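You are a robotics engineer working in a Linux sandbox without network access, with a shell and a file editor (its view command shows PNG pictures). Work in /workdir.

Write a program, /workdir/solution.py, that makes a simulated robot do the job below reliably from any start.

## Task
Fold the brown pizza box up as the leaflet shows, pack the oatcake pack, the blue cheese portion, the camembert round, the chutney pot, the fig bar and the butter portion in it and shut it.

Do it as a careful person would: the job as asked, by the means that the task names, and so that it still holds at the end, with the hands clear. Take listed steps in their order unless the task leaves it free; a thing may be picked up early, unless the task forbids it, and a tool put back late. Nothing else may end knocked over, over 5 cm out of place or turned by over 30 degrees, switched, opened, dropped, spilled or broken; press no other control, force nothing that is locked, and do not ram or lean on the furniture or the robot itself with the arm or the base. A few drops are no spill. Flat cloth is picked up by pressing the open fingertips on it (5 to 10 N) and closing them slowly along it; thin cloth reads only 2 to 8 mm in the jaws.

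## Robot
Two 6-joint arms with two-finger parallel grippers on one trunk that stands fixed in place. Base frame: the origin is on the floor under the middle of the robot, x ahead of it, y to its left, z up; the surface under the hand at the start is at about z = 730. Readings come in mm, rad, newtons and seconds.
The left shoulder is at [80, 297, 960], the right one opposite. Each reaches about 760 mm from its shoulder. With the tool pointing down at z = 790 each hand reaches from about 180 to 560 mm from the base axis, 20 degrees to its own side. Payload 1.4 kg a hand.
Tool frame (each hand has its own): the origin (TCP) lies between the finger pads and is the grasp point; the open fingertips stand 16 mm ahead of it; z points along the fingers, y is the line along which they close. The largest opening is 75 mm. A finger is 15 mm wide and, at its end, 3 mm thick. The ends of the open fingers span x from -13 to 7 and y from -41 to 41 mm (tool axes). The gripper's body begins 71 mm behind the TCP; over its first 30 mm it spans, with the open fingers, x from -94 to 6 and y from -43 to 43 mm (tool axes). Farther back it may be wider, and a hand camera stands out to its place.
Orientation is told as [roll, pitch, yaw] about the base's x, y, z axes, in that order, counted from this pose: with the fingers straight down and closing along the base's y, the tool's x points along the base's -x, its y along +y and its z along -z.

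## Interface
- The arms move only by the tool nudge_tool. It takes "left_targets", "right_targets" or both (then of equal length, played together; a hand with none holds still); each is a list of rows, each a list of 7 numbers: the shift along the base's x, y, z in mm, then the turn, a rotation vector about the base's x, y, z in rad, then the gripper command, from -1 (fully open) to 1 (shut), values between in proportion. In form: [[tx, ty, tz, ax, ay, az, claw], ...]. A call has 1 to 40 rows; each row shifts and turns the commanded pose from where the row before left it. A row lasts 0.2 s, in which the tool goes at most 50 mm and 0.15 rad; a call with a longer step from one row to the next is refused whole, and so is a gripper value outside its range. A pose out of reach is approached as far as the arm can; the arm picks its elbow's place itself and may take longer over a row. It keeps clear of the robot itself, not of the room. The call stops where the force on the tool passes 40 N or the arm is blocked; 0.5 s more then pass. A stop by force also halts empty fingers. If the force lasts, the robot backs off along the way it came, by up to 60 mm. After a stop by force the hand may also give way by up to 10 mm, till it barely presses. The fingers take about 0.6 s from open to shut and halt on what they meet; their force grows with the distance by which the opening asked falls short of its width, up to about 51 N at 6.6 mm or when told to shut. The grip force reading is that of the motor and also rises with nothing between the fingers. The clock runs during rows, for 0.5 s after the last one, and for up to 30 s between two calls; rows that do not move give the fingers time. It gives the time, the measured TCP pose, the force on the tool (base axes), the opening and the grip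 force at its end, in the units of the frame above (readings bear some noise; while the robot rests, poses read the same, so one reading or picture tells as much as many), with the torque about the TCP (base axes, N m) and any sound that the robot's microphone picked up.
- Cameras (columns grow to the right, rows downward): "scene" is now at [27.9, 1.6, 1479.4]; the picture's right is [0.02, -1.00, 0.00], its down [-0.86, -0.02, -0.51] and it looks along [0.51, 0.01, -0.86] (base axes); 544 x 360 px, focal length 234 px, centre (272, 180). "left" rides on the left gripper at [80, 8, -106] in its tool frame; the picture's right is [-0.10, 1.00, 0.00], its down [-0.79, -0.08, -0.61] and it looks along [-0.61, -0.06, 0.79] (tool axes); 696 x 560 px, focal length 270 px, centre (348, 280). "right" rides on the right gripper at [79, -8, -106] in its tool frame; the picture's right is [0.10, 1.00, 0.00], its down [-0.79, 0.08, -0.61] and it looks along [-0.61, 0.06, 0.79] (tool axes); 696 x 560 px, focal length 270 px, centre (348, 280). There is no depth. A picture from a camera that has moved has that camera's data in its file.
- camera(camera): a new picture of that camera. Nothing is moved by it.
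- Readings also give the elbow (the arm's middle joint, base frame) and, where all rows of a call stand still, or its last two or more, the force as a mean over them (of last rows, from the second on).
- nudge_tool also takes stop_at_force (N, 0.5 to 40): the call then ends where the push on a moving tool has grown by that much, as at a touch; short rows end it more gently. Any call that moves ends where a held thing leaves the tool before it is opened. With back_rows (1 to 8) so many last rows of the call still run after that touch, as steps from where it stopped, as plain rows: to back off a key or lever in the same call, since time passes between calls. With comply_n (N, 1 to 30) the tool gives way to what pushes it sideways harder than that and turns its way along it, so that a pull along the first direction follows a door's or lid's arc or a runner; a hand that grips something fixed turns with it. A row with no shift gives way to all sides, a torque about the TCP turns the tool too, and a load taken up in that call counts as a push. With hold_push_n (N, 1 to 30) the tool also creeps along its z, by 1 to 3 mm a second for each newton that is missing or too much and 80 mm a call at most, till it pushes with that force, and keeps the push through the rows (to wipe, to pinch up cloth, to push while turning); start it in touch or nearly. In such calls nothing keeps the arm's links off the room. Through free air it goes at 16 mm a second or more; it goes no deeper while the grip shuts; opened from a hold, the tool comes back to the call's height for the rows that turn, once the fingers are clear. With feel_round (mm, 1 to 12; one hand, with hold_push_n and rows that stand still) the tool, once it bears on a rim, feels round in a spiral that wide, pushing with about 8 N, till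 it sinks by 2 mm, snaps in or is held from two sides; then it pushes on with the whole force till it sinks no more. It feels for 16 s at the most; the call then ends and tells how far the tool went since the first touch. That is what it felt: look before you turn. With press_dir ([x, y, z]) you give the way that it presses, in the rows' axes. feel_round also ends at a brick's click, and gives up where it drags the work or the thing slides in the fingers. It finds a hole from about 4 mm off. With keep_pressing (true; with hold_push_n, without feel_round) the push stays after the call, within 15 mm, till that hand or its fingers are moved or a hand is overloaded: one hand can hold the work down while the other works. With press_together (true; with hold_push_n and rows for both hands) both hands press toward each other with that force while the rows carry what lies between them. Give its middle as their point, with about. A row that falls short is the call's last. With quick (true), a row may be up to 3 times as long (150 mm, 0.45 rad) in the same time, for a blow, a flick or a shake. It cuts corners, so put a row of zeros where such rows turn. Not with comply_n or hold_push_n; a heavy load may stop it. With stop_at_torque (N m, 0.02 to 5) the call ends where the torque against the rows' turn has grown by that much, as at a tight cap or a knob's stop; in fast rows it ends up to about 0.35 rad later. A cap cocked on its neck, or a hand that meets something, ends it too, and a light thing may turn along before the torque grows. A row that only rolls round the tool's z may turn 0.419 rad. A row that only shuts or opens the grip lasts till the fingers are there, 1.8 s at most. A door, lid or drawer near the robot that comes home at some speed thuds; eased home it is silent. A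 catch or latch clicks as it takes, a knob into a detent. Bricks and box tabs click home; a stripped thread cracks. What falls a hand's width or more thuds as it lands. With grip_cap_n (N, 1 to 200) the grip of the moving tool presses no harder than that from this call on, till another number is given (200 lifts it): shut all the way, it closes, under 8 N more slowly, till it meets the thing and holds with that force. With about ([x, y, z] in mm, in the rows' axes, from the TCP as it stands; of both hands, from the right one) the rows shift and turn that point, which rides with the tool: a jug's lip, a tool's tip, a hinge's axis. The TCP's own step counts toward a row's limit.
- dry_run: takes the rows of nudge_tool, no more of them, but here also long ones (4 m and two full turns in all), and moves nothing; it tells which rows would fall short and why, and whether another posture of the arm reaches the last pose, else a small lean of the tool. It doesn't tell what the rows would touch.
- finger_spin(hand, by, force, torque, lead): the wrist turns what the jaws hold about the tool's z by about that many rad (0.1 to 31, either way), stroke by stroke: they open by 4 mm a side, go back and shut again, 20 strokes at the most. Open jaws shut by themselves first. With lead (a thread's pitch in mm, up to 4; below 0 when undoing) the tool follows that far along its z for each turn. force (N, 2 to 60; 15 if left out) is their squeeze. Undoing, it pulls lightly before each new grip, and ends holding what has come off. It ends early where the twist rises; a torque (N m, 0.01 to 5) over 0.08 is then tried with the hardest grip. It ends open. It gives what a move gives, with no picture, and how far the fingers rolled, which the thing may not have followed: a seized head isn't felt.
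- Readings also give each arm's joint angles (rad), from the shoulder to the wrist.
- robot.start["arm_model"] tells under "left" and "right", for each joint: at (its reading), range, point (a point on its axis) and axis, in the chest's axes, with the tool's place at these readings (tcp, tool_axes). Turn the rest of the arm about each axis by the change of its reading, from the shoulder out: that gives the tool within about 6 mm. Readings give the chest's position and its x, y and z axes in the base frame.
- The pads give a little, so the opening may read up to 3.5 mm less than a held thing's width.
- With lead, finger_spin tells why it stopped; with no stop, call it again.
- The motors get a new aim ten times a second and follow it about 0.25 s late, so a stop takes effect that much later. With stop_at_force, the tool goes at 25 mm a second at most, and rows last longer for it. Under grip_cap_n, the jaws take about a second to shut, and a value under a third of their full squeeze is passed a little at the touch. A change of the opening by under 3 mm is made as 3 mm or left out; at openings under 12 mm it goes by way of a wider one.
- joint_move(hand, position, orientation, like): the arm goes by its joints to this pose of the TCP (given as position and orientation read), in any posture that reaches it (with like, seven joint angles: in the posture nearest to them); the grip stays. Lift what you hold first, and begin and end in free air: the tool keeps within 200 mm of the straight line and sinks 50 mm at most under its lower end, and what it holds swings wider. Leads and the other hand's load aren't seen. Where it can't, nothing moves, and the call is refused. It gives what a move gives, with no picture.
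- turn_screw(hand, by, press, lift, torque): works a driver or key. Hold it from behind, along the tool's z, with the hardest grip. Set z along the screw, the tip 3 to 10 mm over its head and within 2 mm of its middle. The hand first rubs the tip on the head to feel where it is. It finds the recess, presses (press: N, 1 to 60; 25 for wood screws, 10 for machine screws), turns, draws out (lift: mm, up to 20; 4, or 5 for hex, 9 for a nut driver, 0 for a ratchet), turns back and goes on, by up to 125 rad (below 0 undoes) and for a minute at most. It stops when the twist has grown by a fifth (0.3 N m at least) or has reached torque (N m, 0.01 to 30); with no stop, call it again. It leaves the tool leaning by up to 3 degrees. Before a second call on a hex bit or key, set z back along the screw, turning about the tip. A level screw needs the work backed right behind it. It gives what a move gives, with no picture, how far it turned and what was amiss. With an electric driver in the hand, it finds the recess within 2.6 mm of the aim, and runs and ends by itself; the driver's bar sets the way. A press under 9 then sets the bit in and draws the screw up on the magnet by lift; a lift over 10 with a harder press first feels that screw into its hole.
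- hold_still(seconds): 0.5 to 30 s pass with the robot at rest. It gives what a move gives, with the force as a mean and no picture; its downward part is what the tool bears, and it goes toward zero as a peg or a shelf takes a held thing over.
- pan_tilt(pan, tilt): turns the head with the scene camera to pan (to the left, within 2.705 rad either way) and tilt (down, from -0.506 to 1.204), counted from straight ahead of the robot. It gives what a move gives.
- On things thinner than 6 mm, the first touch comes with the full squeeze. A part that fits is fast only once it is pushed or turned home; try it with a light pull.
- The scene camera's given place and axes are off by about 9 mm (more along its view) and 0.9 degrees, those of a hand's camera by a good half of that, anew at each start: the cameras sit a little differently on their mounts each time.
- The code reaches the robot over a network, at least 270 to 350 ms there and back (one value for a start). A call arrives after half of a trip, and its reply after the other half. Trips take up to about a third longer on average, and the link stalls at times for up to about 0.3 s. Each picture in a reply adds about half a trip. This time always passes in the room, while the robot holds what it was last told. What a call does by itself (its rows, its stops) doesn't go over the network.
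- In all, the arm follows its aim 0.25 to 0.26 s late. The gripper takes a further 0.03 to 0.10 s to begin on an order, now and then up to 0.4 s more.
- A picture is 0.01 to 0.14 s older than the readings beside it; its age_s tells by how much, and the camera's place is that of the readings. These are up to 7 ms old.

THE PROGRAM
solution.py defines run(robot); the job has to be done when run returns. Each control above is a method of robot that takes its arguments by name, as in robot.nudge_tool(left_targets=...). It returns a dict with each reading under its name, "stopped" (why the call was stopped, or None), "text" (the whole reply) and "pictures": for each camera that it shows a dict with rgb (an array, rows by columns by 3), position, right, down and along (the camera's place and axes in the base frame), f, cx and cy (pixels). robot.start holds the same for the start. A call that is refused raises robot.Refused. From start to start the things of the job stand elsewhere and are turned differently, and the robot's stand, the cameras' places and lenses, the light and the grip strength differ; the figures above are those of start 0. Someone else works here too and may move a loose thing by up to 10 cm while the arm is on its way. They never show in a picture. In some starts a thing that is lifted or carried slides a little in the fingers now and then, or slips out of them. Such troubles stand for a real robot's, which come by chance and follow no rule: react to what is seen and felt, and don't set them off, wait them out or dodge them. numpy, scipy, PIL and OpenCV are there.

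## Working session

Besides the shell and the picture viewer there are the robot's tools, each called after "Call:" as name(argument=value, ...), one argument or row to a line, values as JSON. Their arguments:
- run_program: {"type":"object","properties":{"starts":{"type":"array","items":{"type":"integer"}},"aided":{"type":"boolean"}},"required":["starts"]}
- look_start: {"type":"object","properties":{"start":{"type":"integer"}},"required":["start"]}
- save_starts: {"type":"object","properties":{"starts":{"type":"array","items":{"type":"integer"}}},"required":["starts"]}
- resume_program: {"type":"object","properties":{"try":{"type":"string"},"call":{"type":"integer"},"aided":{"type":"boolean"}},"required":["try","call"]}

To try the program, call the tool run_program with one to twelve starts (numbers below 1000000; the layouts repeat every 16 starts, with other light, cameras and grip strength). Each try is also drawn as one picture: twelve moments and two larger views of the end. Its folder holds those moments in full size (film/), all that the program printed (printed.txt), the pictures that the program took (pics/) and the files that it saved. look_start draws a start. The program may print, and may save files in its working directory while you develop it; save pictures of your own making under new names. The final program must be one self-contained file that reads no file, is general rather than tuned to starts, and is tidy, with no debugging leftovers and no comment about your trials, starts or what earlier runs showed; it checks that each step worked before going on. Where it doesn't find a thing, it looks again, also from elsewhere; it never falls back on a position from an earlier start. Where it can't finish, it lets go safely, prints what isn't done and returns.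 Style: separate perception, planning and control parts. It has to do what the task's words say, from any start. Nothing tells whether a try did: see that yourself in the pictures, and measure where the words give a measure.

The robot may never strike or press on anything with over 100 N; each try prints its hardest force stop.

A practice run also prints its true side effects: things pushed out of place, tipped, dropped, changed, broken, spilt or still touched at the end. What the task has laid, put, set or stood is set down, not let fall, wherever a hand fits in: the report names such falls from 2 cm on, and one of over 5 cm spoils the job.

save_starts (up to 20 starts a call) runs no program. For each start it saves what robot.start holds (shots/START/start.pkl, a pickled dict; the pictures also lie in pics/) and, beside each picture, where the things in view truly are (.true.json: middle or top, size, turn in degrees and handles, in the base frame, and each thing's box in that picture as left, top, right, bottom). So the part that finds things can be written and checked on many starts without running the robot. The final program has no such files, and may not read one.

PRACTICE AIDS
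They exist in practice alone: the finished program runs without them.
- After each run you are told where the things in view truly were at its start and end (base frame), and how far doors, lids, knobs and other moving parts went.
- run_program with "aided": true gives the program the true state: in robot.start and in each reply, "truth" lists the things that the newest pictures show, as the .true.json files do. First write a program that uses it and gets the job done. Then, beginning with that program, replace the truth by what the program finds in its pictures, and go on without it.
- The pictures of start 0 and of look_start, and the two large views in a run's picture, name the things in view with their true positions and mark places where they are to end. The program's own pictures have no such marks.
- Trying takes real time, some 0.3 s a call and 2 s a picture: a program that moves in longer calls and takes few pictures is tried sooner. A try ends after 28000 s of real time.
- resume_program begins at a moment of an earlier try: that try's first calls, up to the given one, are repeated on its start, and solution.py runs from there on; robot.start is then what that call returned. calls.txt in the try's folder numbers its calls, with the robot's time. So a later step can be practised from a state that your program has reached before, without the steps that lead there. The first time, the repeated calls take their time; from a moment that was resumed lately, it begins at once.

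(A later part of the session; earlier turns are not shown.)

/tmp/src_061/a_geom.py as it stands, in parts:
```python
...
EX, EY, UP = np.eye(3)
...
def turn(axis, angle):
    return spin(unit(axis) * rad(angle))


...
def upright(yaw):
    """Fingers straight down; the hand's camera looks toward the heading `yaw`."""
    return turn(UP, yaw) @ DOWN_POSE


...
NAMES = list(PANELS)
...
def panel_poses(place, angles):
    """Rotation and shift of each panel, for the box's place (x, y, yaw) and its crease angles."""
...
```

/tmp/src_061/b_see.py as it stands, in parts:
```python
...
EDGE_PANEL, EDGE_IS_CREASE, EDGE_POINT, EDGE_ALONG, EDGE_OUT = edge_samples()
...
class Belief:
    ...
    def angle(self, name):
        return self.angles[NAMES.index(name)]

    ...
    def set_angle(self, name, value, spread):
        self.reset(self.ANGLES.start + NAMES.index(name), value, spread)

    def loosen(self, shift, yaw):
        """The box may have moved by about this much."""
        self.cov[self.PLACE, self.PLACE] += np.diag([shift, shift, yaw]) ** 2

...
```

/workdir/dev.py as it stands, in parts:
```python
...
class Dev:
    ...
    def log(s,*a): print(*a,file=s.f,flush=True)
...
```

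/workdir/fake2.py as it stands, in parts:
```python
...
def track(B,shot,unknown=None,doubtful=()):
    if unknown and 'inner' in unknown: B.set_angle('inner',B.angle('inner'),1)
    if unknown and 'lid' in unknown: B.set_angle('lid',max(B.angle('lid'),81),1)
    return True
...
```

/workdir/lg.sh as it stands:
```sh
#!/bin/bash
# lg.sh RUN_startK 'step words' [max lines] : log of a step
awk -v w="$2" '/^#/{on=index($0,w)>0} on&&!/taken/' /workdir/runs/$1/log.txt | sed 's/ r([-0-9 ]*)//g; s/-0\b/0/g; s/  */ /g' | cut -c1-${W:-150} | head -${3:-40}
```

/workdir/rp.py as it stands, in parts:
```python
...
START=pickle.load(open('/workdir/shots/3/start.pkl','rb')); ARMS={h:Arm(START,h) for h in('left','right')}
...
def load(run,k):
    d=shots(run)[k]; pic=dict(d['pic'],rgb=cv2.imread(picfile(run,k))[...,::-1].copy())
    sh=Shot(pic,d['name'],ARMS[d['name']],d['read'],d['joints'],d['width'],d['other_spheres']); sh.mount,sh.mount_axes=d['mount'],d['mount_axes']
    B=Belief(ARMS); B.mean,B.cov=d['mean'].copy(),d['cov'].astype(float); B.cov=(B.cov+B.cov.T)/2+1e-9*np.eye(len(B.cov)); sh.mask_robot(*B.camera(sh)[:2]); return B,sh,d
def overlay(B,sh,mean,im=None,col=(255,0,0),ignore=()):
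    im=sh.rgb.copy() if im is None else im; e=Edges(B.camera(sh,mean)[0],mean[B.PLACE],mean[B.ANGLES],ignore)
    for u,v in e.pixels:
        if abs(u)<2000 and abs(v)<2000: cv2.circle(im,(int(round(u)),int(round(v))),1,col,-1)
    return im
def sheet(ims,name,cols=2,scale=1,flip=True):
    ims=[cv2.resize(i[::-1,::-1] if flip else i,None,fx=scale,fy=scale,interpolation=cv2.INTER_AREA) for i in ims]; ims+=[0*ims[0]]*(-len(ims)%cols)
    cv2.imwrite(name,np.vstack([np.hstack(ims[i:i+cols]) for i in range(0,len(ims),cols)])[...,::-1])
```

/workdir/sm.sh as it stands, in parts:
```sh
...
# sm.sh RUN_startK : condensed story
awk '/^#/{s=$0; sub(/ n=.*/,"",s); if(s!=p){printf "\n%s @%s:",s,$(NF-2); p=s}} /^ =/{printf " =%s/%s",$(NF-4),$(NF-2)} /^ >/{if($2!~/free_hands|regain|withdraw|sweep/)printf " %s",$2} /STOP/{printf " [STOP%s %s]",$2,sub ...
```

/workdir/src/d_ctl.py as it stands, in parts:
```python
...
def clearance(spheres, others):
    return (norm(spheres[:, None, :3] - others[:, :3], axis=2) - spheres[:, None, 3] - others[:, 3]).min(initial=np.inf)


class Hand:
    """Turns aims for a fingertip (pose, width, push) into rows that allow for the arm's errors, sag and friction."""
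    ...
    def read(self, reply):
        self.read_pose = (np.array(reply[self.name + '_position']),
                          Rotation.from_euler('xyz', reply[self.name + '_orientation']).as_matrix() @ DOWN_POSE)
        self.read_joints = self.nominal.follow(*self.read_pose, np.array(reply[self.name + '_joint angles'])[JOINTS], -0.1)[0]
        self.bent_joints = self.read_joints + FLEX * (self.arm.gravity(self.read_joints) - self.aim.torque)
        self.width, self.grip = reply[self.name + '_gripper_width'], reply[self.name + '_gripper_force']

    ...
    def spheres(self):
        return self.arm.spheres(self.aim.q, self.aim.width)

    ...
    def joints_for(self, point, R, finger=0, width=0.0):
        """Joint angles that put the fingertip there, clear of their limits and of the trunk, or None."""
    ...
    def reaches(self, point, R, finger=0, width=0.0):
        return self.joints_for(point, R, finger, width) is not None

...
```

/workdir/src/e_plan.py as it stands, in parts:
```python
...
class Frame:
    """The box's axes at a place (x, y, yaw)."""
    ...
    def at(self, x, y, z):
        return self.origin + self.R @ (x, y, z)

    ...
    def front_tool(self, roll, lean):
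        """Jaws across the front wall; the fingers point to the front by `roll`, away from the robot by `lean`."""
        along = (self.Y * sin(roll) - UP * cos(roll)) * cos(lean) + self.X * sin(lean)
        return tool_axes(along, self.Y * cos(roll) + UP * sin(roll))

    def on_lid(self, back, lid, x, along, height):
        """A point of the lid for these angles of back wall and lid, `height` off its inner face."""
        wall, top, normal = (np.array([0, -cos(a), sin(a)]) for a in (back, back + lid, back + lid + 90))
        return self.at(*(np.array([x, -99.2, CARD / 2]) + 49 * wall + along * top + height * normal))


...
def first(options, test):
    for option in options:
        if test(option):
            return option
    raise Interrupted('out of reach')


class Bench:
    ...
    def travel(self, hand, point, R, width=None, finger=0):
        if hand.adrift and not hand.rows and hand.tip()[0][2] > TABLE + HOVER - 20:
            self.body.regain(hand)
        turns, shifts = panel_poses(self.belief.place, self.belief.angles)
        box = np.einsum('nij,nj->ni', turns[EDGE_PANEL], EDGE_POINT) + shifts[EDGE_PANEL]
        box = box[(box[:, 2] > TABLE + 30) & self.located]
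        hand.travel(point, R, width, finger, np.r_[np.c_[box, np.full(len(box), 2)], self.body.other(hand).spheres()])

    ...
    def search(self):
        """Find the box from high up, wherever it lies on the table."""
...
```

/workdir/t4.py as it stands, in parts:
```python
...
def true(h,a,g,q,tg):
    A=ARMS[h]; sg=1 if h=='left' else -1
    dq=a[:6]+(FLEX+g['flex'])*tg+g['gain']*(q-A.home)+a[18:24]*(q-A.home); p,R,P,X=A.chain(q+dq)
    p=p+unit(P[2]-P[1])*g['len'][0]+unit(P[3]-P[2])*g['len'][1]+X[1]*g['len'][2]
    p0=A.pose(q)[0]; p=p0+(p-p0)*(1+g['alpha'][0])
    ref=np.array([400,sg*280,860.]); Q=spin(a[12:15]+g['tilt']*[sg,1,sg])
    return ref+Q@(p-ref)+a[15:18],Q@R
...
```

View /workdir/runs/062_start98/film.png

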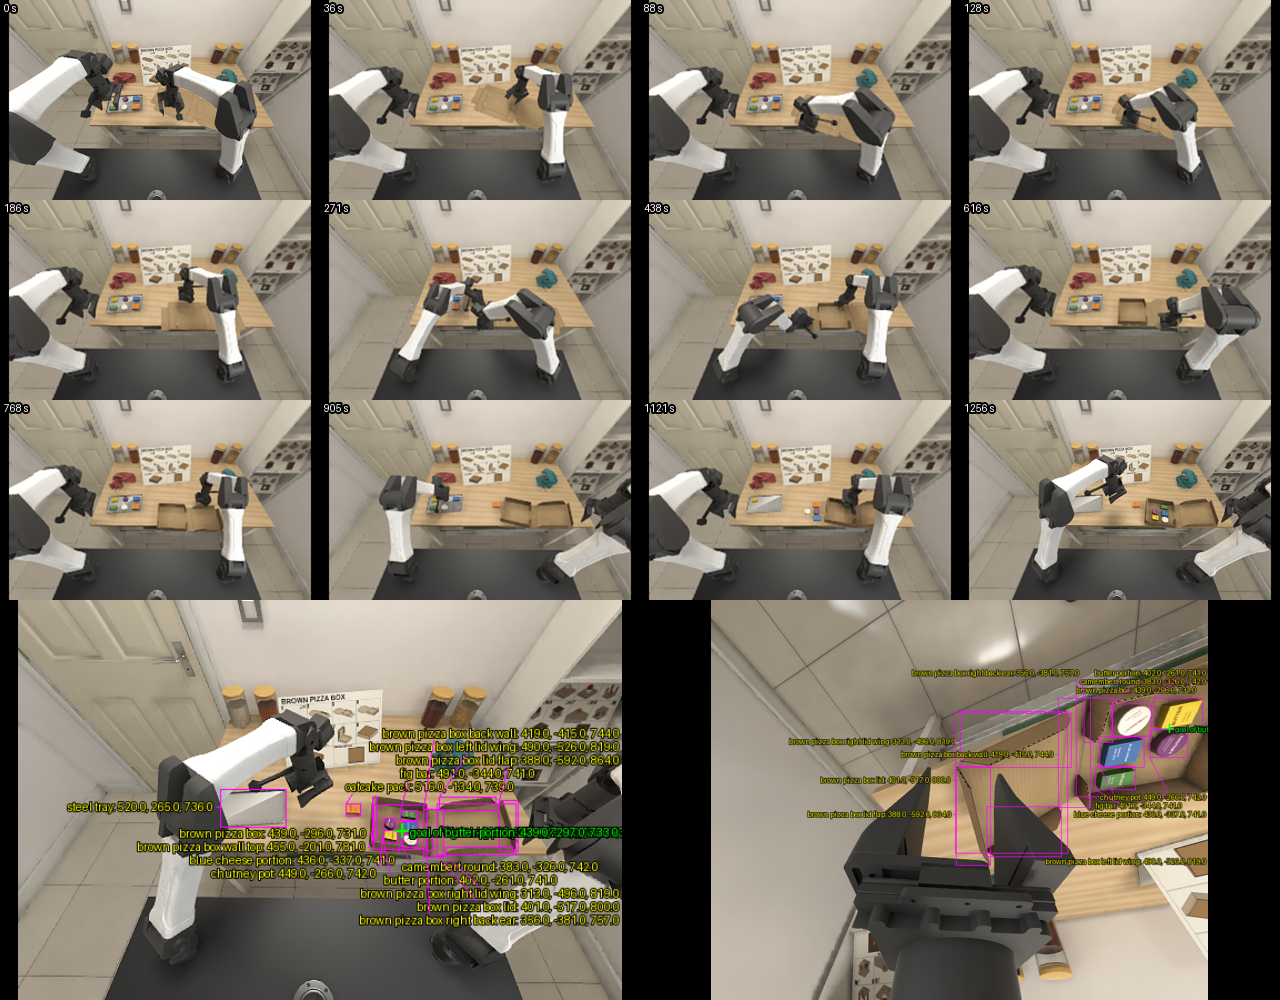

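```bash
cd /workdir; for s in 96 97 98 99 100 101 102 103 104 105 106 109; do echo "=== $s"; awk '/^#/{on=index($0,"pack")>0||index($0,"shut")>0} on' runs/062_start$s/log.txt | awk '{ if (match($0,/\[-?[0-9]+ -?[0-9]+ -?[0-9]+/)) { split(substr($0,RSTART+1,RLENGTH-1),a," "); if (seen && ((a[1]-x)^2+(a[2]-y)^2>64)) print "   after:",op,"|",substr($0,1,130); x=a[1];y=a[2];seen=1 } if ($1==">"||$1=="#") op=$0 }' | sed 's/ r([-0-9 ]*)//g; s/-0\b/0/g; s/  */ /g' | cut -c1-190| head -3; done
```

```text
=== 96
 after: > hold_front | 383 1038s L(-2 128 61) e(-2 3 -6) f(1 -1 3) w0 g40 | rim=85 lid=32 [426 -83 0]
 after: > hold_front | 387 1044s R(-10 -18 117) e(0 10 21) f(5 5 -16) w0 g40 | NW=78 [430 -73 -2]
 after: > tuck_flap | 392 1054s R(-1 -8 108) e(9 37 53) f(10 10 -39) w0 g40 | [439 -60 -1]
=== 97
 after: > take fig bar left L1 p25 | 345 943s L(86 283 64) e(-6 8 -8) f(-1 0 3) w75 g0 | [439 -147 -2]
 after: > hold_front | 361 978s L(-12 53 29) e(2 -5 5) f(-6 5 24) w9 g60 | [430 -190 -2 t3]
 after: > withdraw left | 365 994s L(-156 559 196) e(-2 5 -4) f(1 -2 6) w9 g60 | [299 280 1 t12]
=== 98
 after: > stow oatcake right L1 p25 (51 -39) | 313 884s R(53 -43 63) e(-1 -4 -9) f(-1 0 4) w54 g6 | [449 -258 -14 t3]
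 after: > stow blue ch left L1 p25 (-51 -39) | 339 940s L(-53 -33 2) e(-5 6 -5) f(0 0 -2) w52 g4 | [443 -292 -12]
=== 99
 after: > hold_front | 415 1104s L(-2 103 27) e(3 8 1) f(-1 0 -13) w9 g53 R(-11 -33 164) e(-1 -2 12) f(4 9 -9) w0 g39 | rim=81 inner
 after: > hold_front | 417 1110s R(-3 -18 142) e(7 6 18) f(3 5 -10) w0 g39 | NW=86 [439 -46 -4]
 after: > hold_front | 418 1112s R(1 -19 126) e(11 9 29) f(4 6 -17) w0 g39 | lid=59 [441 -38 -4]
=== 100
 after: > regain right | 430 1149s L(-1 130 60) e(-1 5 -7) f(1 -1 2) w0 g39 | lid=31 [452 -78 -1]
 after: > hold_front | 457 1214s L(-3 101 28) e(2 6 2) f(-1 0 -12) w9 g50 R(-10 -33 163) e(0 -2 11) f(3 7 -8) w0 g39 | lid=61 [463 
 after: > hold_front | 460 1222s R(-5 -22 135) e(5 2 12) f(2 4 -8) w0 g38 | NW=87 [468 -50 -4]
=== 101
 after: > take butter left L1 p25 | 314 878s L(-72 378 72) e(0 -2 0) f(0 0 0) w75 g0 | [417 -43 -1]
 after: > stow fig bar left L0 p15 (-51 -39) | 335 922s L(-53 -39 15) e(-2 1 10) f(1 -1 -6) w30 g6 | [409 -52 4]
 after: > hold_front | 362 984s L(-7 51 26) e(-2 -5 0) f(0 -2 1) w9 g50 | [411 -93 5 t1]
=== 102
 after: > hold_front | 391 1044s L(-3 101 30) e(2 6 4) f(0 0 -13) w9 g56 R(-13 -35 164) e(-3 -4 13) f(4 8 -9) w0 g38 | lid=62 [465
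 after: > hold_front | 394 1051s R(-9 -22 133) e(1 2 9) f(2 3 -7) w0 g39 | [469 -106 -4]
 after: > tuck_flap | 397 1057s R(-29 -60 45) e(-19 -10 -21) f(-1 1 -3) w0 g38 | back=55 NBE=87 [466 -76 -8]
=== 103
 after: > hold_front | 409 1092s L(-2 105 29) e(3 10 3) f(-1 0 -13) w9 g58 R(-11 -32 164) e(-1 -2 13) f(4 9 -11) w0 g45 | lid=62 [4
 after: > hold_front | 412 1099s R(-4 -18 140) e(6 6 16) f(1 3 -9) w0 g45 | lid=60 NW=86 [468 -61 -3]
 after: > hold_front | 413 1101s R(2 -23 116) e(12 5 19) f(2 3 -12) w0 g45 | back=67 [471 -50 -4]
=== 104
 after: > hold_front | 378 1061s L(1 105 27) e(6 10 1) f(-1 0 -13) w9 g58 R(-11 -33 164) e(-1 -2 12) f(4 9 -10) w0 g40 | lid=62 [4
 after: > hold_front | 381 1068s R(-4 -18 144) e(6 6 20) f(3 6 -12) w0 g39 | [437 -47 -3]
=== 105
 after: > hold_front | 393 1074s L(-4 103 28) e(1 8 2) f(0 0 -12) w9 g57 R(-14 -34 165) e(-4 -3 13) f(4 8 -9) w0 g44 | lid=62 [439
 after: > hold_front | 396 1082s R(-7 -23 135) e(3 1 12) f(2 4 -9) w0 g44 | [446 -155 -4]
 after: > tuck_flap | 403 1095s R(-30 -60 27) e(-20 -19 -28) f(-3 4 -7) w0 g44 | back=46 lid=56 NBE=90 [444 -118 -9]
=== 106
 after: > take fig bar left L0 p25 | 370 1040s L(64 272 67) e(-4 2 -5) f(0 0 1) w75 g0 | [424 -186 -2]
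 after: > hold_front | 385 1073s L(-9 72 27) e(-4 -6 1) f(0 -1 2) w9 g54 | [418 -209 -2 t2]
 after: > hold_front | 408 1138s L(-2 106 29) e(3 11 3) f(-1 0 -12) w9 g54 R(-11 -37 172) e(-1 -6 21) f(6 10 -12) w0 g40 | lid=60
=== 109
 after: > take chutney left L1 p25 | 354 977s L(49 203 68) e(-8 -1 -4) f(0 1 3) w75 g0 | [450 -10 -7]
 after: > stow fig bar left L0 p15 (-51 -39) | 370 1011s L(-53 -46 74) e(-2 -6 2) f(0 1 0) w30 g8 | [447 -21 -7]
 after: > take camembe left L1 p15 | 377 1025s L(48 287 62) e(-8 6 -10) f(0 0 3) w75 g0 | [467 44 -13]
```

```bash
cd /workdir; W=210 ./lg.sh 061_start68 "shut" 70 | tail -32; tail -1 runs/061_start68/log.txt; python3 - <<'E'
import json,glob
f=sorted(glob.glob('/workdir/shots/3/pics/*scene*.true.json'))[0]
d=json.load(open(f))
d=d if isinstance(d,list) else d.get('things',d)
for t in d:
    if 'lid' in t['name'] or t['name']=='brown pizza box' or 'goal' in t['name']: print({k:v for k,v in t.items() if k!='box'})
E
ls runs | grep 050; tail -12 runs/050*/printed.txt | cut -c1-260
```

```text
 398 1058s R(-22 -84 56) e(-8 9 1) f(2 0 -21) w0 g36 | back=86 lid=81 flap=81 [450 -46 1]
 399 1064s | [450 -46 1]
 400 1067s L(-31 150 90) e(-1 0 0) f(0 0 0) w60 g0 R(-15 -95 132) e(-1 -2 -3) f(-1 0 2) w0 g36 | lid=53 [452 -44 2]
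 401 look77 l ok 0.89/26 (448 -47 1) err(-4 -3 -1) | [452 -44 2]
# shut the lid n=401 t=1067 cpu=35
 402 1072s R(-194 -509 199) e(-4 -1 -1) f(0 0 2) w0 g37 | [452 -44 2]
 > hold_front
 403 1076s L(-6 95 77) e(-1 0 -1) f(0 0 -1) w45 g0 | [452 -44 2]
 404 look78 l ok 0.59/26 (448 -45 2) err(-4 -1 0) | [452 -44 2]
 405 1082s L(-4 95 27) e(1 0 1) f(0 0 -12) w9 g50 | NBE=87 [452 -45 2]
 406 1087s L(-5 93 28) e(0 -2 2) f(0 -1 -11) w9 g50 R(-22 -112 94) e(-12 8 -4) f(1 1 0) w0 g36 | back=58 lid=50 [452 -45 2]
 407 1090s R(-21 -69 84) e(-11 4 -7) f(0 2 -5) w0 g36 | back=80 lid=60 NBE=89 [452 -45 2]
 408 1094s L(1 86 55) e(1 2 -1) f(0 -1 0) w0 g38 | [451 -37 2]
 409 1097s R(-24 -56 65) e(-14 0 -11) f(0 2 -8) w0 g37 | back=89 lid=71 flap=94 [450 -38 2]
 410 1099s L(2 88 52) e(2 4 -4) f(0 -3 2) w0 g39 R(-23 -54 65) e(-13 -6 -1) f(3 7 -18) w0 g37 | lid=69 flap=97 [450 -37 2]
 411 look79 l ok 0.72/40 (445 -39 2) err(-5 -2 0) NBE-6 | [450 -37 2]
 412 1102s L(4 165 95) e(2 1 -5) f(-1 1 1) w0 g39 | lid=92 [448 -27 3]
 413 1104s R(-22 -51 50) e(-15 1 -5) f(2 1 -20) w0 g37 | [448 -27 3]
 414 1110s | [448 -27 3]
 415 1114s L(-32 150 90) e(-2 0 0) f(0 0 1) w60 g0 R(-9 -52 131) e(-1 -1 -3) f(-1 -1 3) w0 g37 | flap=87 [449 -27 3]
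 416 look80 l REJECT 0.45/1 (446 -29 4) err(-3 -2 1) NBE-5 | [449 -27 3]
 > search
 417 1118s L(-135 416 199) e(-3 2 -1) f(1 0 4) w60 g0 | [449 -27 3]
 418 1120s R(-73 -231 253) e(-1 -3 -2) f(0 0 2) w60 g0 | [449 -27 3]
 419 look81 r ok 0.70/67 (445 -27 4) err(-4 0 1) NBE-5 | [449 -27 3]
 420 1126s L(-33 149 89) e(-3 -1 -1) f(0 0 1) w60 g0 | [449 -27 3]
 421 look82 l ok 0.87/11 (448 -79 4) err(-1 -52 1) | [449 -27 3]
 > free_hands
 > withdraw left
 422 1130s L(-36 203 123) e(-3 1 -6) f(0 -1 4) w75 g0 | [449 -27 3]
 423 1134s L(-119 460 199) e(-1 2 -1) f(0 0 3) w75 g0 | [449 -27 3]
 424 1137s R(-216 -468 197) e(-6 -1 -3) f(1 0 3) w60 g0 | [449 -27 3]
# END n=424 t=1137 base=0 front=90 rim=82 inner=97 back=87 lid=92 flap=87 NS=90 NFE=90 NBE=89 NW=90 FS=90 FFE=90 FBE=89 FW=90
{'name': 'brown pizza box', 'centre': [419.0, -136.0, 731.0], 'size': [188.0, 198.0, 3.0], 'yaw': -179.0, 'tilt': 0, 'foot_top_z': [730.0, 733.0]}
050_start3
319 la52 tip(-25 -66 73) e(-15 -2 -10) r(-1 3 0) f(2 31 -73) w0 g39 | nlidwing=88 lidflap=84 lid=54 Bwall=90 [413 -123 -6 t0]
321 la64 tip(-24 -62 65) e(-14 -6 -11) r(-1 2 0) f(1 37 -97) w0 g38 | lid=69 [412 -123 -6 t0]
323 la74 tip(-23 -60 59) e(-13 -9 -9) r(-2 3 0) f(12 50 -134) w0 g39 | lid=77 [412 -123 -6 t0]
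325 landed tip(-22 -59 59) e(-12 -12 -6) r(-2 3 -0) f(23 70 -197) w0 g40 |  [412 -123 -6 t0]
327 left ready tip(-1 116 54) e(-1 -0 -10) r(1 1 1) f(-15 19 17) w0 g41 |  [413 -122 -6 t0]
329 tuck tip(7 95 64) e(7 2 2) r(-0 -1 1) f(3 -53 -17) w0 g41 |  [413 -122 -6 t0]
331 tuck tip(10 95 66) e(10 5 4) r(-0 -1 1) f(3 -98 -22) w0 g41 | lidflap=86 [413 -122 -6 t0]
333 tuck tip(1 79 63) e(1 -8 1) r(-1 -1 -1) f(-9 -58 15) w0 g41 | lidflap=146 lid=80 nFear=90 [412 -121 -5 t0]
335 in tip(-23 -57 50) e(-13 -11 -10) r(-2 3 0) f(10 25 -179) w0 g39 | nside=90 lid=92 fBear=90 [411 -122 -5 t0]
337 pressed tip(-22 -57 50) e(-12 -12 -4) r(-2 3 -1) f(23 44 -273) w0 g39 |  [411 -122 -5 t0]
341 off tip(-10 -49 145) e(0 -4 1) r(-0 -0 -0) f(-7 3 10) w0 g39 | lidflap=90 [416 -118 -5 t0]
344 end tip(-10 -48 147) e(0 -3 3) r(-0 -1 -0) f(-4 3 6) w0 g39 |  [416 -118 -5 t0]
```

```bash
cd /workdir; for s in 105 100; do W=200 ./lg.sh 062_start$s "shut" 28 | tail -24; done
```

```text
 371 1010s L(-3 97 29) e(2 2 3) f(-1 0 0) w9 g57 | [432 -195 -1 t1]
 372 1012s L(-3 94 30) e(2 -1 4) f(-1 0 -10) w9 g57 | [432 -195 -1 t2]
 373 1019s R(-13 -102 188) e(-3 1 -2) f(1 1 0) w0 g44 | lid=8 [431 -194 -1 t1]
 374 1022s L(-3 96 29) e(2 1 3) f(-1 1 -10) w9 g57 R(-15 -27 151) e(-5 4 -1) f(1 1 -2) w0 g44 | lid=34 [431 -194 -1 t1]
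 375 1027s L(0 126 66) e(0 1 -1) f(0 1 2) w0 g39 | [432 -188 -2]
 376 1028s R(-16 -23 121) e(-6 1 -2) f(1 2 -4) w0 g43 | lid=44 [432 -188 -2]
 377 1030s R(-17 -28 92) e(-7 -1 -5) f(1 0 -3) w0 g44 | lid=57 NW=88 [432 -188 -2]
 378 1032s R(-18 -42 71) e(-8 -2 -6) f(1 0 -5) w0 g44 | back=90 lid=70 NBE=90 [432 -188 -2]
 > tuck_flap
 379 1034s R(-19 -45 63) e(-9 4 -3) f(0 2 -12) w0 g44 | lid=77 [432 -188 -2]
 380 1036s L(12 91 79) e(12 14 12) f(1 -12 -5) w0 g39 | back=86 lid=82 flap=76 [433 -189 -3]
 381 1038s L(-1 127 58) e(-1 2 -9) f(-1 1 0) w0 g39 R(-19 -45 57) e(-9 4 -7) f(0 1 -12) w0 g44 | back=90 lid=85 flap=51 [433 -190 -3]
 382 1040s R(-18 -45 56) e(-8 0 1) f(3 4 -21) w0 g43 | flap=35 [433 -190 -3]
 383 1042s R(-18 -45 56) e(-8 -4 1) f(2 6 -25) w0 g44 | lid=87 flap=30 [433 -190 -3]
 384 1048s | flap=22 [433 -189 -3]
 385 1051s L(0 169 110) e(0 -1 0) f(0 1 0) w60 g0 R(-8 -91 143) e(2 0 -1) f(-2 -1 4) w0 g44 | lid=55 flap=46 NW=86 [435 -188 -2]
# shut the lid n=386 t=1051 cpu=33
 387 1055s R(-149 -366 199) e(-4 2 -1) f(0 0 2) w0 g44 | [435 -188 -2]
 > hold_front
 388 1058s L(-5 93 78) e(0 -2 0) f(0 0 -1) w45 g0 | [435 -188 -2]
 389 look69 l ok 0.88/79 (430 -189 -2) err(-5 -1 0) rim+5 | [435 -188 -2]
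 390 1063s L(-5 94 28) e(0 -1 2) f(0 0 -2) w9 g57 | [435 -188 -2 t1]
 391 1064s L(-5 94 29) e(0 -1 3) f(0 0 -11) w9 g57 | [435 -188 -2 t1]
 392 1071s R(-14 -102 189) e(-4 2 -2) f(1 1 0) w0 g44 | [435 -188 -2 t1]
 425 1132s L(-5 95 27) e(0 0 1) f(0 0 -2) w9 g50 | [451 -89 -1]
 426 1133s L(-5 94 27) e(0 -1 1) f(0 0 -12) w9 g50 | [451 -89 -1 t1]
 > regain right
 427 1134s | [451 -89 -1 t1]
 428 1142s R(-12 -101 190) e(-2 2 -1) f(0 0 0) w0 g39 | lid=6 [451 -89 -1 t1]
 429 1145s L(-5 95 27) e(0 0 1) f(0 1 -12) w9 g50 R(-13 -28 149) e(-3 3 -3) f(0 1 -2) w0 g39 | lid=34 [451 -89 -1 t1]
 430 1149s L(-1 130 60) e(-1 5 -7) f(1 -1 2) w0 g39 | lid=31 [452 -78 -1]
 431 1150s L(0 126 67) e(0 1 0) f(0 -1 1) w0 g38 | [452 -78 -1]
 432 1152s R(-14 -26 120) e(-4 -2 -4) f(1 2 -4) w0 g38 | lid=41 [452 -78 -1]
 433 1154s R(-15 -33 89) e(-5 -5 -7) f(1 2 -5) w0 g39 | back=90 lid=54 [452 -78 -1]
 434 1156s R(-17 -45 66) e(-7 -6 -10) f(0 0 -5) w0 g38 | lid=69 NBE=90 [452 -78 -1]
 > tuck_flap
 435 1158s R(-19 -49 59) e(-9 1 -8) f(0 1 -11) w0 g38 | lid=78 flap=78 [452 -79 -2]
 436 1160s L(4 96 69) e(4 19 2) f(2 -14 -4) w0 g39 | back=86 lid=82 flap=75 [456 -83 -4]
 437 1162s L(0 126 63) e(0 1 -4) f(-1 1 1) w0 g39 R(-16 -53 55) e(-6 -4 -10) f(-1 2 -12) w0 g38 | back=90 lid=85 flap=53 [457 -84 -4]
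 438 1164s R(-15 -51 54) e(-5 -6 -1) f(2 5 -19) w0 g39 | flap=46 [457 -84 -4]
 439 1166s R(-16 -52 55) e(-6 -2 -11) f(-2 0 -4) w0 g38 | [457 -84 -4]
 440 1168s L(-6 63 77) e(-6 -14 10) f(1 -1 0) w0 g39 | [457 -84 -4]
 441 1170s L(0 126 60) e(0 1 -7) f(-1 1 1) w0 g39 R(-17 -52 54) e(-7 -3 -10) f(-1 2 -12) w0 g39 | [457 -84 -5]
 442 1172s R(-16 -51 53) e(-6 -6 -1) f(1 4 -18) w0 g39 | [457 -84 -5]
 443 1174s R(-16 -52 55) e(-6 -2 -11) f(-2 -1 -2) w0 g39 | [457 -84 -5]
 444 1176s L(-9 56 81) e(-9 -21 14) f(0 0 0) w0 g39 | flap=49 [457 -84 -5]
 445 1179s L(-1 126 59) e(-1 1 -8) f(-1 2 1) w0 g39 R(-17 -52 54) e(-7 -3 -10) f(-1 1 -11) w0 g38 | [457 -84 -5]
 446 1181s R(-16 -51 53) e(-6 -6 -1) f(2 4 -18) w0 g39 | flap=44 [457 -84 -5]
```

```bash
cd /workdir; for s in 96 97 98 99 100 101 102 103 104 105 106 109; do echo -n "$s $(grep site runs/062_start$s/log.txt | head -1): "; python3 - <<E
import re
L=open('runs/062_start$s/log.txt').read().split('\n')
out={k:[] for k in('NW','FW','flap')}; step=''
for l in L:
    if l.startswith('#'): step=l.split(' n=')[0].split()[1][0] if 'END' not in l else 'E'
    if '|' in l and step!='E':
        for k in out:
            m=re.search(r'\b'+k+r'=(-?\d+)',l.split('|')[1])
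            if m: out[k].append(m[1]+(step if step!='f' else ''))
for k,v in out.items():
    i=max([j for j,x in enumerate(v) if int(x.rstrip('rps'))>115 and x[-1].isdigit()] or [0]); print(k,','.join(v[i:i+7]),end='; ')
print()
E
done; for s in 96 99 100 102 103 104 105 106; do grep -B1 -m1 "> tuck_flap" runs/062_start$s/log.txt | head -1 | cut -c1-150; done
```

```text
96  site 292 638 54: NW 150,90,85r,80r,78s; FW 149,89; flap 143,85; 
97  site 238 584 -58: NW 152,91,86r,89r; FW 149,89,80s; flap 144,86,82p; 
98  site 342 725 115: NW 153,91,89r,86r,89r; FW 151,90; flap 142,85,82p; 
99  site 242 560 68: NW 148,88,86s; FW 148,88,85s; flap 143,85,44r,66r,62s,66s,61s; 
100  site 338 650 78: NW 150,89,87s; FW 149,89,86s; flap 143,85,81p,78s,75s,53s,46s; 
101  site 194 544 54: NW 146,87; FW 149,89; flap 143,85,82p; 
102  site 342 692 -11: NW 152,91,85r,88r,86s; FW 151,90,86s; flap 143,86,83p,78s,53s,42s,36s; 
103  site 340 674 36: NW 148,88,90r,88r,86s; FW 151,90,88s; flap 143,85,44r,66r,60s,66s,58s; 
104  site 292 622 52: NW 153,92,88r,86s; FW 151,90,88s,86s; flap 143,85,48r,69r,62s,50s,39s; 
105  site 242 602 -57: NW 143,86,90r,86r,88s,86s; FW 150,89,86s; flap 143,85,83r,76s,51s,35s,30s; 
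106  site 242 538 -67: NW 139,83,89r,87r,83r,86s,83s; FW 151,90; flap 143,85,83r,81p,85s,80s,30s; 
109  site 268 556 65: NW 153,91,89r,86r; FW 150,90; flap 143,85,83p; 
  388 1046s R(-10 -18 115) e(-0 22 39) r(9 -1 2) f(7 7 -26) w0 g39 |  [430 -73 -2]
  392 1045s R(-17 -45 69) e(-7 -5 -8) r(-1 1 -0) f(0 0 -5) w0 g40 | back=89 lid=72 NBE=90 [426 -80 -3]
  434 1156s R(-17 -45 66) e(-7 -6 -10) r(-1 2 -0) f(-0 0 -5) w0 g38 | lid=69 NBE=90 [452 -78 -1]
  376 1002s R(-17 -44 68) e(-7 -5 -9) r(-1 1 -0) f(0 0 -5) w0 g38 | back=90 lid=72 NBE=90 [458 -142 -2]
  386 1034s R(-18 -44 67) e(-8 -4 -10) r(-1 2 -0) f(0 0 -5) w0 g44 | lid=76 NBE=90 [456 -98 -3]
  355 1001s R(-17 -46 69) e(-7 -7 -8) r(-1 2 -1) f(0 1 -7) w0 g39 | lid=72 NBE=90 [426 -83 -2]
  378 1032s R(-18 -42 71) e(-8 -2 -6) r(-1 2 -0) f(1 0 -5) w0 g44 | back=90 lid=70 NBE=90 [432 -188 -2]
  393 1096s R(-18 -40 66) e(-8 -1 -10) r(-1 2 0) f(-0 -1 -4) w0 g40 | back=90 lid=76 NBE=90 [419 -202 -2]
```

```bash
cd /workdir; for s in 99 103 104; do awk '/^#/{on=index($0,"raise")>0} on' runs/062_start$s/log.txt | sed 's/-0\b/0/g; s/  */ /g' | grep -v "regain\|hold_front" | cut -c1-200 | head -30 | awk '/ R\(-?(9|10|8)[0-9]? /||/look|^#/'; done
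```

```text
# raise the back wall n=292 t=807 cpu=18
 294 look51 r ok 0.86/42 (420 -89 -1) err(-4 -3 0) | [424 -86 -1]
 297 look52 l ok 0.77/92 (420 -88 -1) err(-4 -2 0) rim+9 inner-5 | [424 -86 -1]
 300 828s R(-94 -298 17) e(-2 2 -5) r(0 0 0) f(-1 0 4) w2 g18 | [424 -85 -1 t1]
 301 832s R(-93 -75 197) e(-1 -22 1) r(-6 0 1) f(-1 4 1) w3 g15 | flap=44 [423 -85 -2 t3]
 302 837s L(-5 96 27) e(0 1 1) r(0 0 -1) f(0 0 -12) w9 g53 R(-94 -75 198) e(-2 -22 1) r(-6 0 1) f(-1 4 0) w3 g14 | [423 -84 -2 t3]
 303 841s R(-91 -183 198) e(1 4 0) r(1 0 0) f(0 0 3) w26 g0 | [424 -86 -1 t1]
# raise the back wall n=304 t=844 cpu=19
 306 look53 r ok 0.82/107 (419 -85 -1) err(-5 1 0) rim+8 inner-4 | [424 -86 -1]
# raise the back wall n=283 t=786 cpu=17
 285 look51 r ok 0.81/36 (451 -100 -1) err(-3 2 0) NS-9 | [454 -102 -1]
 288 look52 l ok 0.71/64 (451 -101 -1) err(-3 1 0) | [454 -102 -1]
 291 807s R(-92 -299 19) e(0 1 -2) r(0 0 0) f(0 0 -1) w3 g12 | NW=90 [454 -105 -1 t1]
 292 811s R(-92 -72 198) e(0 -19 2) r(-5 0 1) f(-1 3 -2) w3 g13 | rim=87 inner=93 flap=44 [454 -105 -1 t3]
 293 816s L(-5 95 28) e(0 0 2) r(0 0 0) f(0 0 -12) w9 g58 R(-93 -72 199) e(-1 -19 2) r(-5 0 1) f(-1 3 -2) w3 g12 | [453 -104 -2 t3]
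 294 820s R(-92 -185 196) e(0 3 -2) r(0 0 0) f(-1 0 2) w26 g0 | flap=66 NW=88 [453 -104 -2 t2]
# raise the back wall n=295 t=823 cpu=17
 297 look53 r ok 0.78/99 (454 -104 -2) err(0 1 -1) NS-4 | [454 -105 -1]
# raise the back wall n=263 t=774 cpu=19
 265 look48 r ok 0.72/32 (422 -94 -1) err(-3 -1 0) FBE+4 | [425 -93 -1]
 268 look49 l ok 0.66/48 (422 -93 -1) err(-3 0 0) | [425 -93 -1]
 271 796s R(-92 -298 19) e(0 2 -2) r(0 0 0) f(0 0 -1) w2 g20 | [425 -93 -2 t1]
 272 800s R(-93 -75 199) e(-1 -22 3) r(-6 1 1) f(-1 4 -1) w3 g16 | rim=86 inner=94 flap=48 NW=88 [424 -92 -2 t3]
 273 805s L(-3 97 27) e(2 2 1) r(0 0 -1) f(0 0 -12) w9 g58 R(-93 -75 199) e(-1 -22 3) r(-6 1 1) f(-1 4 -1) w3 g16 | [424 -92 -3 t3]
 274 809s R(-89 -185 197) e(3 2 0) r(1 0 1) f(-1 0 4) w26 g0 | flap=69 [425 -93 -2 t1]
# raise the back wall n=275 t=812 cpu=20
 277 look50 r ok 0.76/94 (420 -91 -1) err(-5 2 1) | [425 -93 -2]
```

```bash
cd /workdir
cat > /tmp/t4.py <<'E'
import sys; sys.path.insert(0,'/workdir')
from rp import *
L,Rh=Hand('left',START),Hand('right',START)
for place in((405,-90,0),(437,-90,0),(455,-92,0),(405,-200,0),(440,-146,0),(425,-195,0)):
    fr=Frame(place); pt=fr.at(-5,95,26)
    lean=first(range(6,70,2),lambda a:all(L.reaches(p,fr.front_tool(-2,a-2)) for p in(pt,pt+55*UP)))
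    sl=L.arm.spheres(L.joints_for(pt,fr.front_tool(-2,lean)),9); out=[]
    for a,roll in((100,-5),(80,-18),(85,-23),(90,-28),(96,-34)):
        R=turn(fr.X,roll)@upright(90); b=min(.92*a,90); p=fr.on_lid(b,a-b,-92,152,29)+10*R[:,2]; q=Rh.joints_for(p,R)
        out.append('x' if q is None else round(clearance(Rh.arm.spheres(q,3),sl)))
    print(place,lean,out)
    out=[]
    for lid in(10,18,24,30,36):
        ang=np.zeros(len(NAMES)); ang[NAMES.index('back')]=90; ang[NAMES.index('lid')]=lid; ang[NAMES.index('flap')]=81
        t,s=panel_poses(place,ang); box=np.einsum('nij,nj->ni',t[EDGE_PANEL],EDGE_POINT)+s[EDGE_PANEL]; box=box[EDGE_PANEL==NAMES.index('flap')]
        out.append(round(clearance(np.c_[box,np.full(len(box),1.5)],sl)))
    print('   flap-left arm',out)
E
python3 /tmp/t4.py
```

```text
(405, -90, 0) 6 [28, 49, 18, -9, 'x']
   flap-left arm [61, 35, 17, 4, 2]
(437, -90, 0) 6 [30, 50, 19, -9, 'x']
   flap-left arm [62, 36, 18, 6, 3]
(455, -92, 0) 6 [31, 51, 21, -9, 'x']
   flap-left arm [63, 37, 19, 6, 3]
(405, -200, 0) 12 [22, 52, 20, -9, -36]
   flap-left arm [55, 29, 12, 1, 2]
(440, -146, 0) 8 [27, 51, 23, -4, -35]
   flap-left arm [59, 33, 16, 4, 2]
(425, -195, 0) 16 [17, 51, 17, -15, -44]
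   flap-left arm [55, 29, 13, 3, 4]
```

```bash
cd /workdir; for r in runs/061_start*; do awk -v r=$r '/^#/{on=index($0,"shut")>0} on&&/look/{print r,$0}' $r/log.txt | sed 's/runs.//; s/-0\b/0/g' | cut -c1-130; done | head -30; sed -n 268,325p src/b_see.py
```

```text
061_start65   375 look69 l ok 0.71/66 (421 -179 -2) err(-1 2 0)  |  [422 -181 -2]
061_start65   384 look70 l REJECT 0.40/-20 (421 -211 -1) err(-2 -80 1) NBE-6 |  [423 -131 -2]
061_start65   386 look71 l REJECT 0.38/-22 (420 -185 3) err(-3 -54 5) NBE-6 |  [423 -131 -2]
061_start65   388 look72 l REJECT 0.42/-15 (420 -172 2) err(-1 -48 5) NBE-6 FBE-6 |  [421 -124 -3]
061_start65   393 look73 l ok 0.76/26 (419 -131 -3) err(-2 -8 0) back+4 | back=84 [421 -123 -3]
061_start65   396 look74 l ok 0.69/57 (422 -124 -3) err(1 -1 0)  |  [421 -123 -3]
061_start65   405 look75 l ok 0.62/19 (418 -112 -3) err(-3 5 0) back-4 NBE-7 | flap=82 [421 -117 -3]
061_start65   407 look76 l ok 0.56/11 (418 -115 -3) err(-4 1 0) back-4 NBE-8 |  [422 -116 -3]
061_start65   412 look77 l REJECT 0.62/7 (420 -105 -3) err(-3 1 -1)  |  [423 -106 -2]
061_start65   415 look78 r REJECT 0.41/-12 (608 -98 20) err(185 8 22) back+36 |  [423 -106 -2]
061_start65   417 look79 r ok 0.57/23 (422 -132 -3) err(-1 -26 -1) back+36 |  [423 -106 -2]
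061_start65   419 look80 l ok 0.67/12 (421 -114 -2) err(-2 -8 0)  |  [423 -106 -2]
061_start68   384 look73 l ok 0.80/64 (447 -94 -1) err(-5 0 0)  |  [452 -94 -1]
061_start68   392 look74 l ok 0.78/82 (447 -66 -2) err(-5 -2 0) NBE-6 |  [452 -64 -2]
061_start68   394 look75 l ok 0.79/61 (448 -64 -1) err(-5 -2 0) NBE-6 |  [453 -62 -1]
061_start68   396 look76 l ok 0.77/85 (447 -45 2) err(-3 2 0) NBE-6 |  [450 -47 2]
061_start68   401 look77 l ok 0.89/26 (448 -47 1) err(-4 -3 -1)  |  [452 -44 2]
061_start68   404 look78 l ok 0.59/26 (448 -45 2) err(-4 -1 0)  |  [452 -44 2]
061_start68   411 look79 l ok 0.72/40 (445 -39 2) err(-5 -2 0) NBE-6 |  [450 -37 2]
061_start68   416 look80 l REJECT 0.45/1 (446 -29 4) err(-3 -2 1) NBE-5 |  [449 -27 3]
061_start68   419 look81 r ok 0.70/67 (445 -27 4) err(-4 0 1) NBE-5 |  [449 -27 3]
061_start68   421 look82 l ok 0.87/11 (448 -79 4) err(-1 -52 1)  |  [449 -27 3]
061_start69   360 look69 l ok 0.80/81 (412 -62 -1) err(-4 0 0)  |  [416 -62 -1]
061_start69   367 look70 l ok 0.76/76 (415 -36 -1) err(-4 -2 -1) back-4 NBE-6 | flap=92 [419 -34 0]
061_start69   369 look71 l ok 0.69/65 (415 -33 0) err(-4 0 0) back-4 NBE-8 |  [419 -33 0]
061_start69   371 look72 l ok 0.78/79 (412 -19 2) err(-6 2 0) back-4 NBE-8 |  [418 -21 2]
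061_start69   376 look73 l ok 0.65/11 (416 -21 3) err(-3 -1 0)  |  [419 -20 3]
061_start69   379 look74 l ok 0.57/10 (414 -19 3) err(-5 1 0)  |  [419 -20 3]
061_start69   386 look75 l ok 0.73/44 (415 -45 4) err(-3 -29 0) NBE-6 | flap=91 [418 -16 4]
061_start69   391 look76 l ok 0.74/45 (391 -34 10) err(-5 0 -1)  |  [396 -34 11]
        gradient, moves = edges.gradient(), self.camera(shot, mean)[2]
        J = np.zeros((len(gradient), len(mean)))
        J[:, self.ARM[shot.name]] = -gradient @ moves.T
        J[:, self.JITTER] = -gradient @ moves[18:].T
        J[:, self.PLACE] = np.c_[gradient[:, 3:5], gradient @ rad(twists(edges.shifts[:1], UP[None])[0])]
        hinges, axes = (np.einsum('nij,nj->ni', edges.turns, [getattr(p, k) for p in PANELS.values()]) for k in ('hinge', 'axis'))
        creases = gradient @ rad(twists(hinges + edges.shifts, axes)).T * RIDES[edges.panel]
        J[:, self.ANGLES.start + 1:self.ANGLES.stop] = creases[:, 1:]
        return J

    def match(self, shot, mean, spread, tries, ignore=()):
        """Slide the edge model onto the picture from many starting points around `mean`.

        `spread` scales their scatter. Gives the best one's score, state and covariance, and the share of
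        the edges in view that were found."""
        edges = Edges(self.camera(shot, mean)[0], mean[self.PLACE], mean[self.ANGLES], ignore)
        if len(edges.points) < 10:
            return -np.inf, mean, self.cov, 0.0
        root = np.linalg.cholesky(self.cov + 1e-12 * np.eye(len(mean)))
        J = self.jacobian(shot, edges, mean) @ root
        inside = (abs(edges.pixels - edges.camera.centre) < edges.camera.centre + 20).all(1)
        basis = np.linalg.svd(J * inside[:, None], full_matrices=False)[2][:12]
        A, prior = J @ basis.T, np.linalg.solve(root, self.mean - mean)
        width = np.median(norm(A[inside], axis=1)) * spread if inside.any() else 0
        reach = int(np.clip(4 * width, 14, 130))
        edges.trace(shot, reach)
        states = self.random.normal(size=(tries, len(basis))) * spread * (np.arange(tries) > 0)[:, None]
        rows, outer = np.arange(len(A)), (A[:, :, None] * A[:, None]).reshape(len(A), -1)
        for blur in np.repeat([b for b in (12, 7, 4) if b < 0.6 * width] + [2.5, 1.7], 3):
            weight, middle = edges.support(blur)
            index = np.clip(np.rint(states @ A.T).astype(int) + reach, 0, 2 * reach)
            trust = weight[rows, index] / (weight[rows, index] + 0.25) / (blur + 1) ** 2 * inside
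            information = (trust @ outer).reshape(tries, len(basis), -1) + np.eye(len(basis))
            states = np.linalg.solve(information, ((trust * middle[rows, index]) @ A + basis @ prior)[..., None])[..., 0]
        index = np.clip(np.rint(states @ A.T).astype(int) + reach, 0, 2 * reach)
        scores = evidence(weight[rows, index], edges.clear[rows, index]).sum(1) - ((states - basis @ prior) ** 2).sum(1)
        best = scores.argmax()
        state = prior + basis.T @ (states[best] - basis @ prior)
        cov = root @ (np.eye(len(mean)) + basis.T @ (np.linalg.inv(information[best]) - np.eye(len(basis))) @ basis) @ root.T
        seen = edges.clear[rows, index[best]]
        found = (weight[rows, index[best]][seen] > 0.3).sum() / max(seen.sum(), 25)
        return scores[best], mean + root @ state, cov, found

    def settle(self, shot, mean, spread=1.2, tries=150, ignore=()):
        for k in range(3):
            score, mean, cov, found = self.match(shot, mean, spread * (1, 0.25, 0)[k], (tries, 20, 1)[k], ignore)
        return score, mean, cov, found

    def accept(self, score, mean, cov, found):
        if found < 0.55 or score < 8:
            return False
        self.mean, self.cov = mean, cov
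        self.reset(self.JITTER, 0, self.jitter)
        for arm in self.ARM.values():
            self.cov[arm, arm] += np.diag([rad(0.02)] * 6 + [0] * 9 + [0.1] * 3 + [0] * 6) ** 2
        return True

    def rough_places(self, shot, xs, ys, yaws, ignore, count=4):
```

```bash
cd /workdir; cat > /tmp/t5.py <<'E'
import sys; sys.path.insert(0,'/workdir')
from rp import *
ims=[]; rng=np.random.default_rng(1)
for run,k in(('061_start65',75),('061_start68',79),('061_start69',75),('061_start68',81)):
  for t in range(4):
    B,sh,d=load(run,k); A=d['A']
    B.place[:]=d['box']+[-4,0,0]+rng.normal(size=3)*[2,4,1]; B.loosen(3,1)
    B.set_angle('back',89,1.5); B.set_angle('lid',A['lid']+A['back']-89+rng.normal()*3.5,3.5); B.set_angle('flap',A['flap']+rng.normal()*3,3)
    for n in('near wing','far wing'): B.set_angle(n,88,1)
    p=B.angle('lid'); ok=B.track(sh); print(run,k,ok,'true',round(A['back']),round(A['lid']),round(A['flap']),'prior',round(p),'est',np.round([B.angle(n) for n in('back','lid','flap')]),np.round(B.place-d['box']))
  ims.append(overlay(B,sh,B.mean))
sheet(ims,'/tmp/v.png',2,.8)
E
python3 /tmp/t5.py
```

```text
061_start65 75 True true 91 59 82 prior 56 est [90. 60. 86.] [-2. -0.  2.]
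061_start65 75 True true 91 59 82 prior 62 est [89. 61. 84.] [-4. -2. -0.]
061_start65 75 True true 91 59 82 prior 60 est [89. 61. 83.] [-4.  3. -0.]
061_start65 75 True true 91 59 82 prior 58 est [89. 60. 80.] [-4.  2. -0.]
061_start68 79 True true 90 69 97 prior 74 est [90. 76. 91.] [-6. -2.  1.]
061_start68 79 True true 90 69 97 prior 72 est [89. 70. 95.] [-4. -2. -0.]
061_start68 79 True true 90 69 97 prior 78 est [90. 83. 99.] [-5. -2.  0.]
061_start68 79 True true 90 69 97 prior 71 est [89. 71. 95.] [-2. -2. -0.]
061_start69 75 True true 90 70 91 prior 68 est [90. 70. 90.] [-7. -0.  1.]
061_start69 75 True true 90 70 91 prior 73 est [89. 76. 90.] [-4. -0. -1.]
061_start69 75 True true 90 70 91 prior 69 est [90. 70. 92.] [-5. -0. -0.]
061_start69 75 True true 90 70 91 prior 67 est [90. 67. 89.] [-5. -0.  1.]
061_start68 81 True true 87 92 87 prior 87 est [88. 93. 88.] [-5. -1.  0.]
061_start68 81 True true 87 92 87 prior 85 est [88. 92. 88.] [-5. -1.  1.]
061_start68 81 True true 87 92 87 prior 94 est [ 88. 100.  88.] [-4. -1.  1.]
061_start68 81 True true 87 92 87 prior 91 est [88. 92. 86.] [-5. -1.  0.]
```

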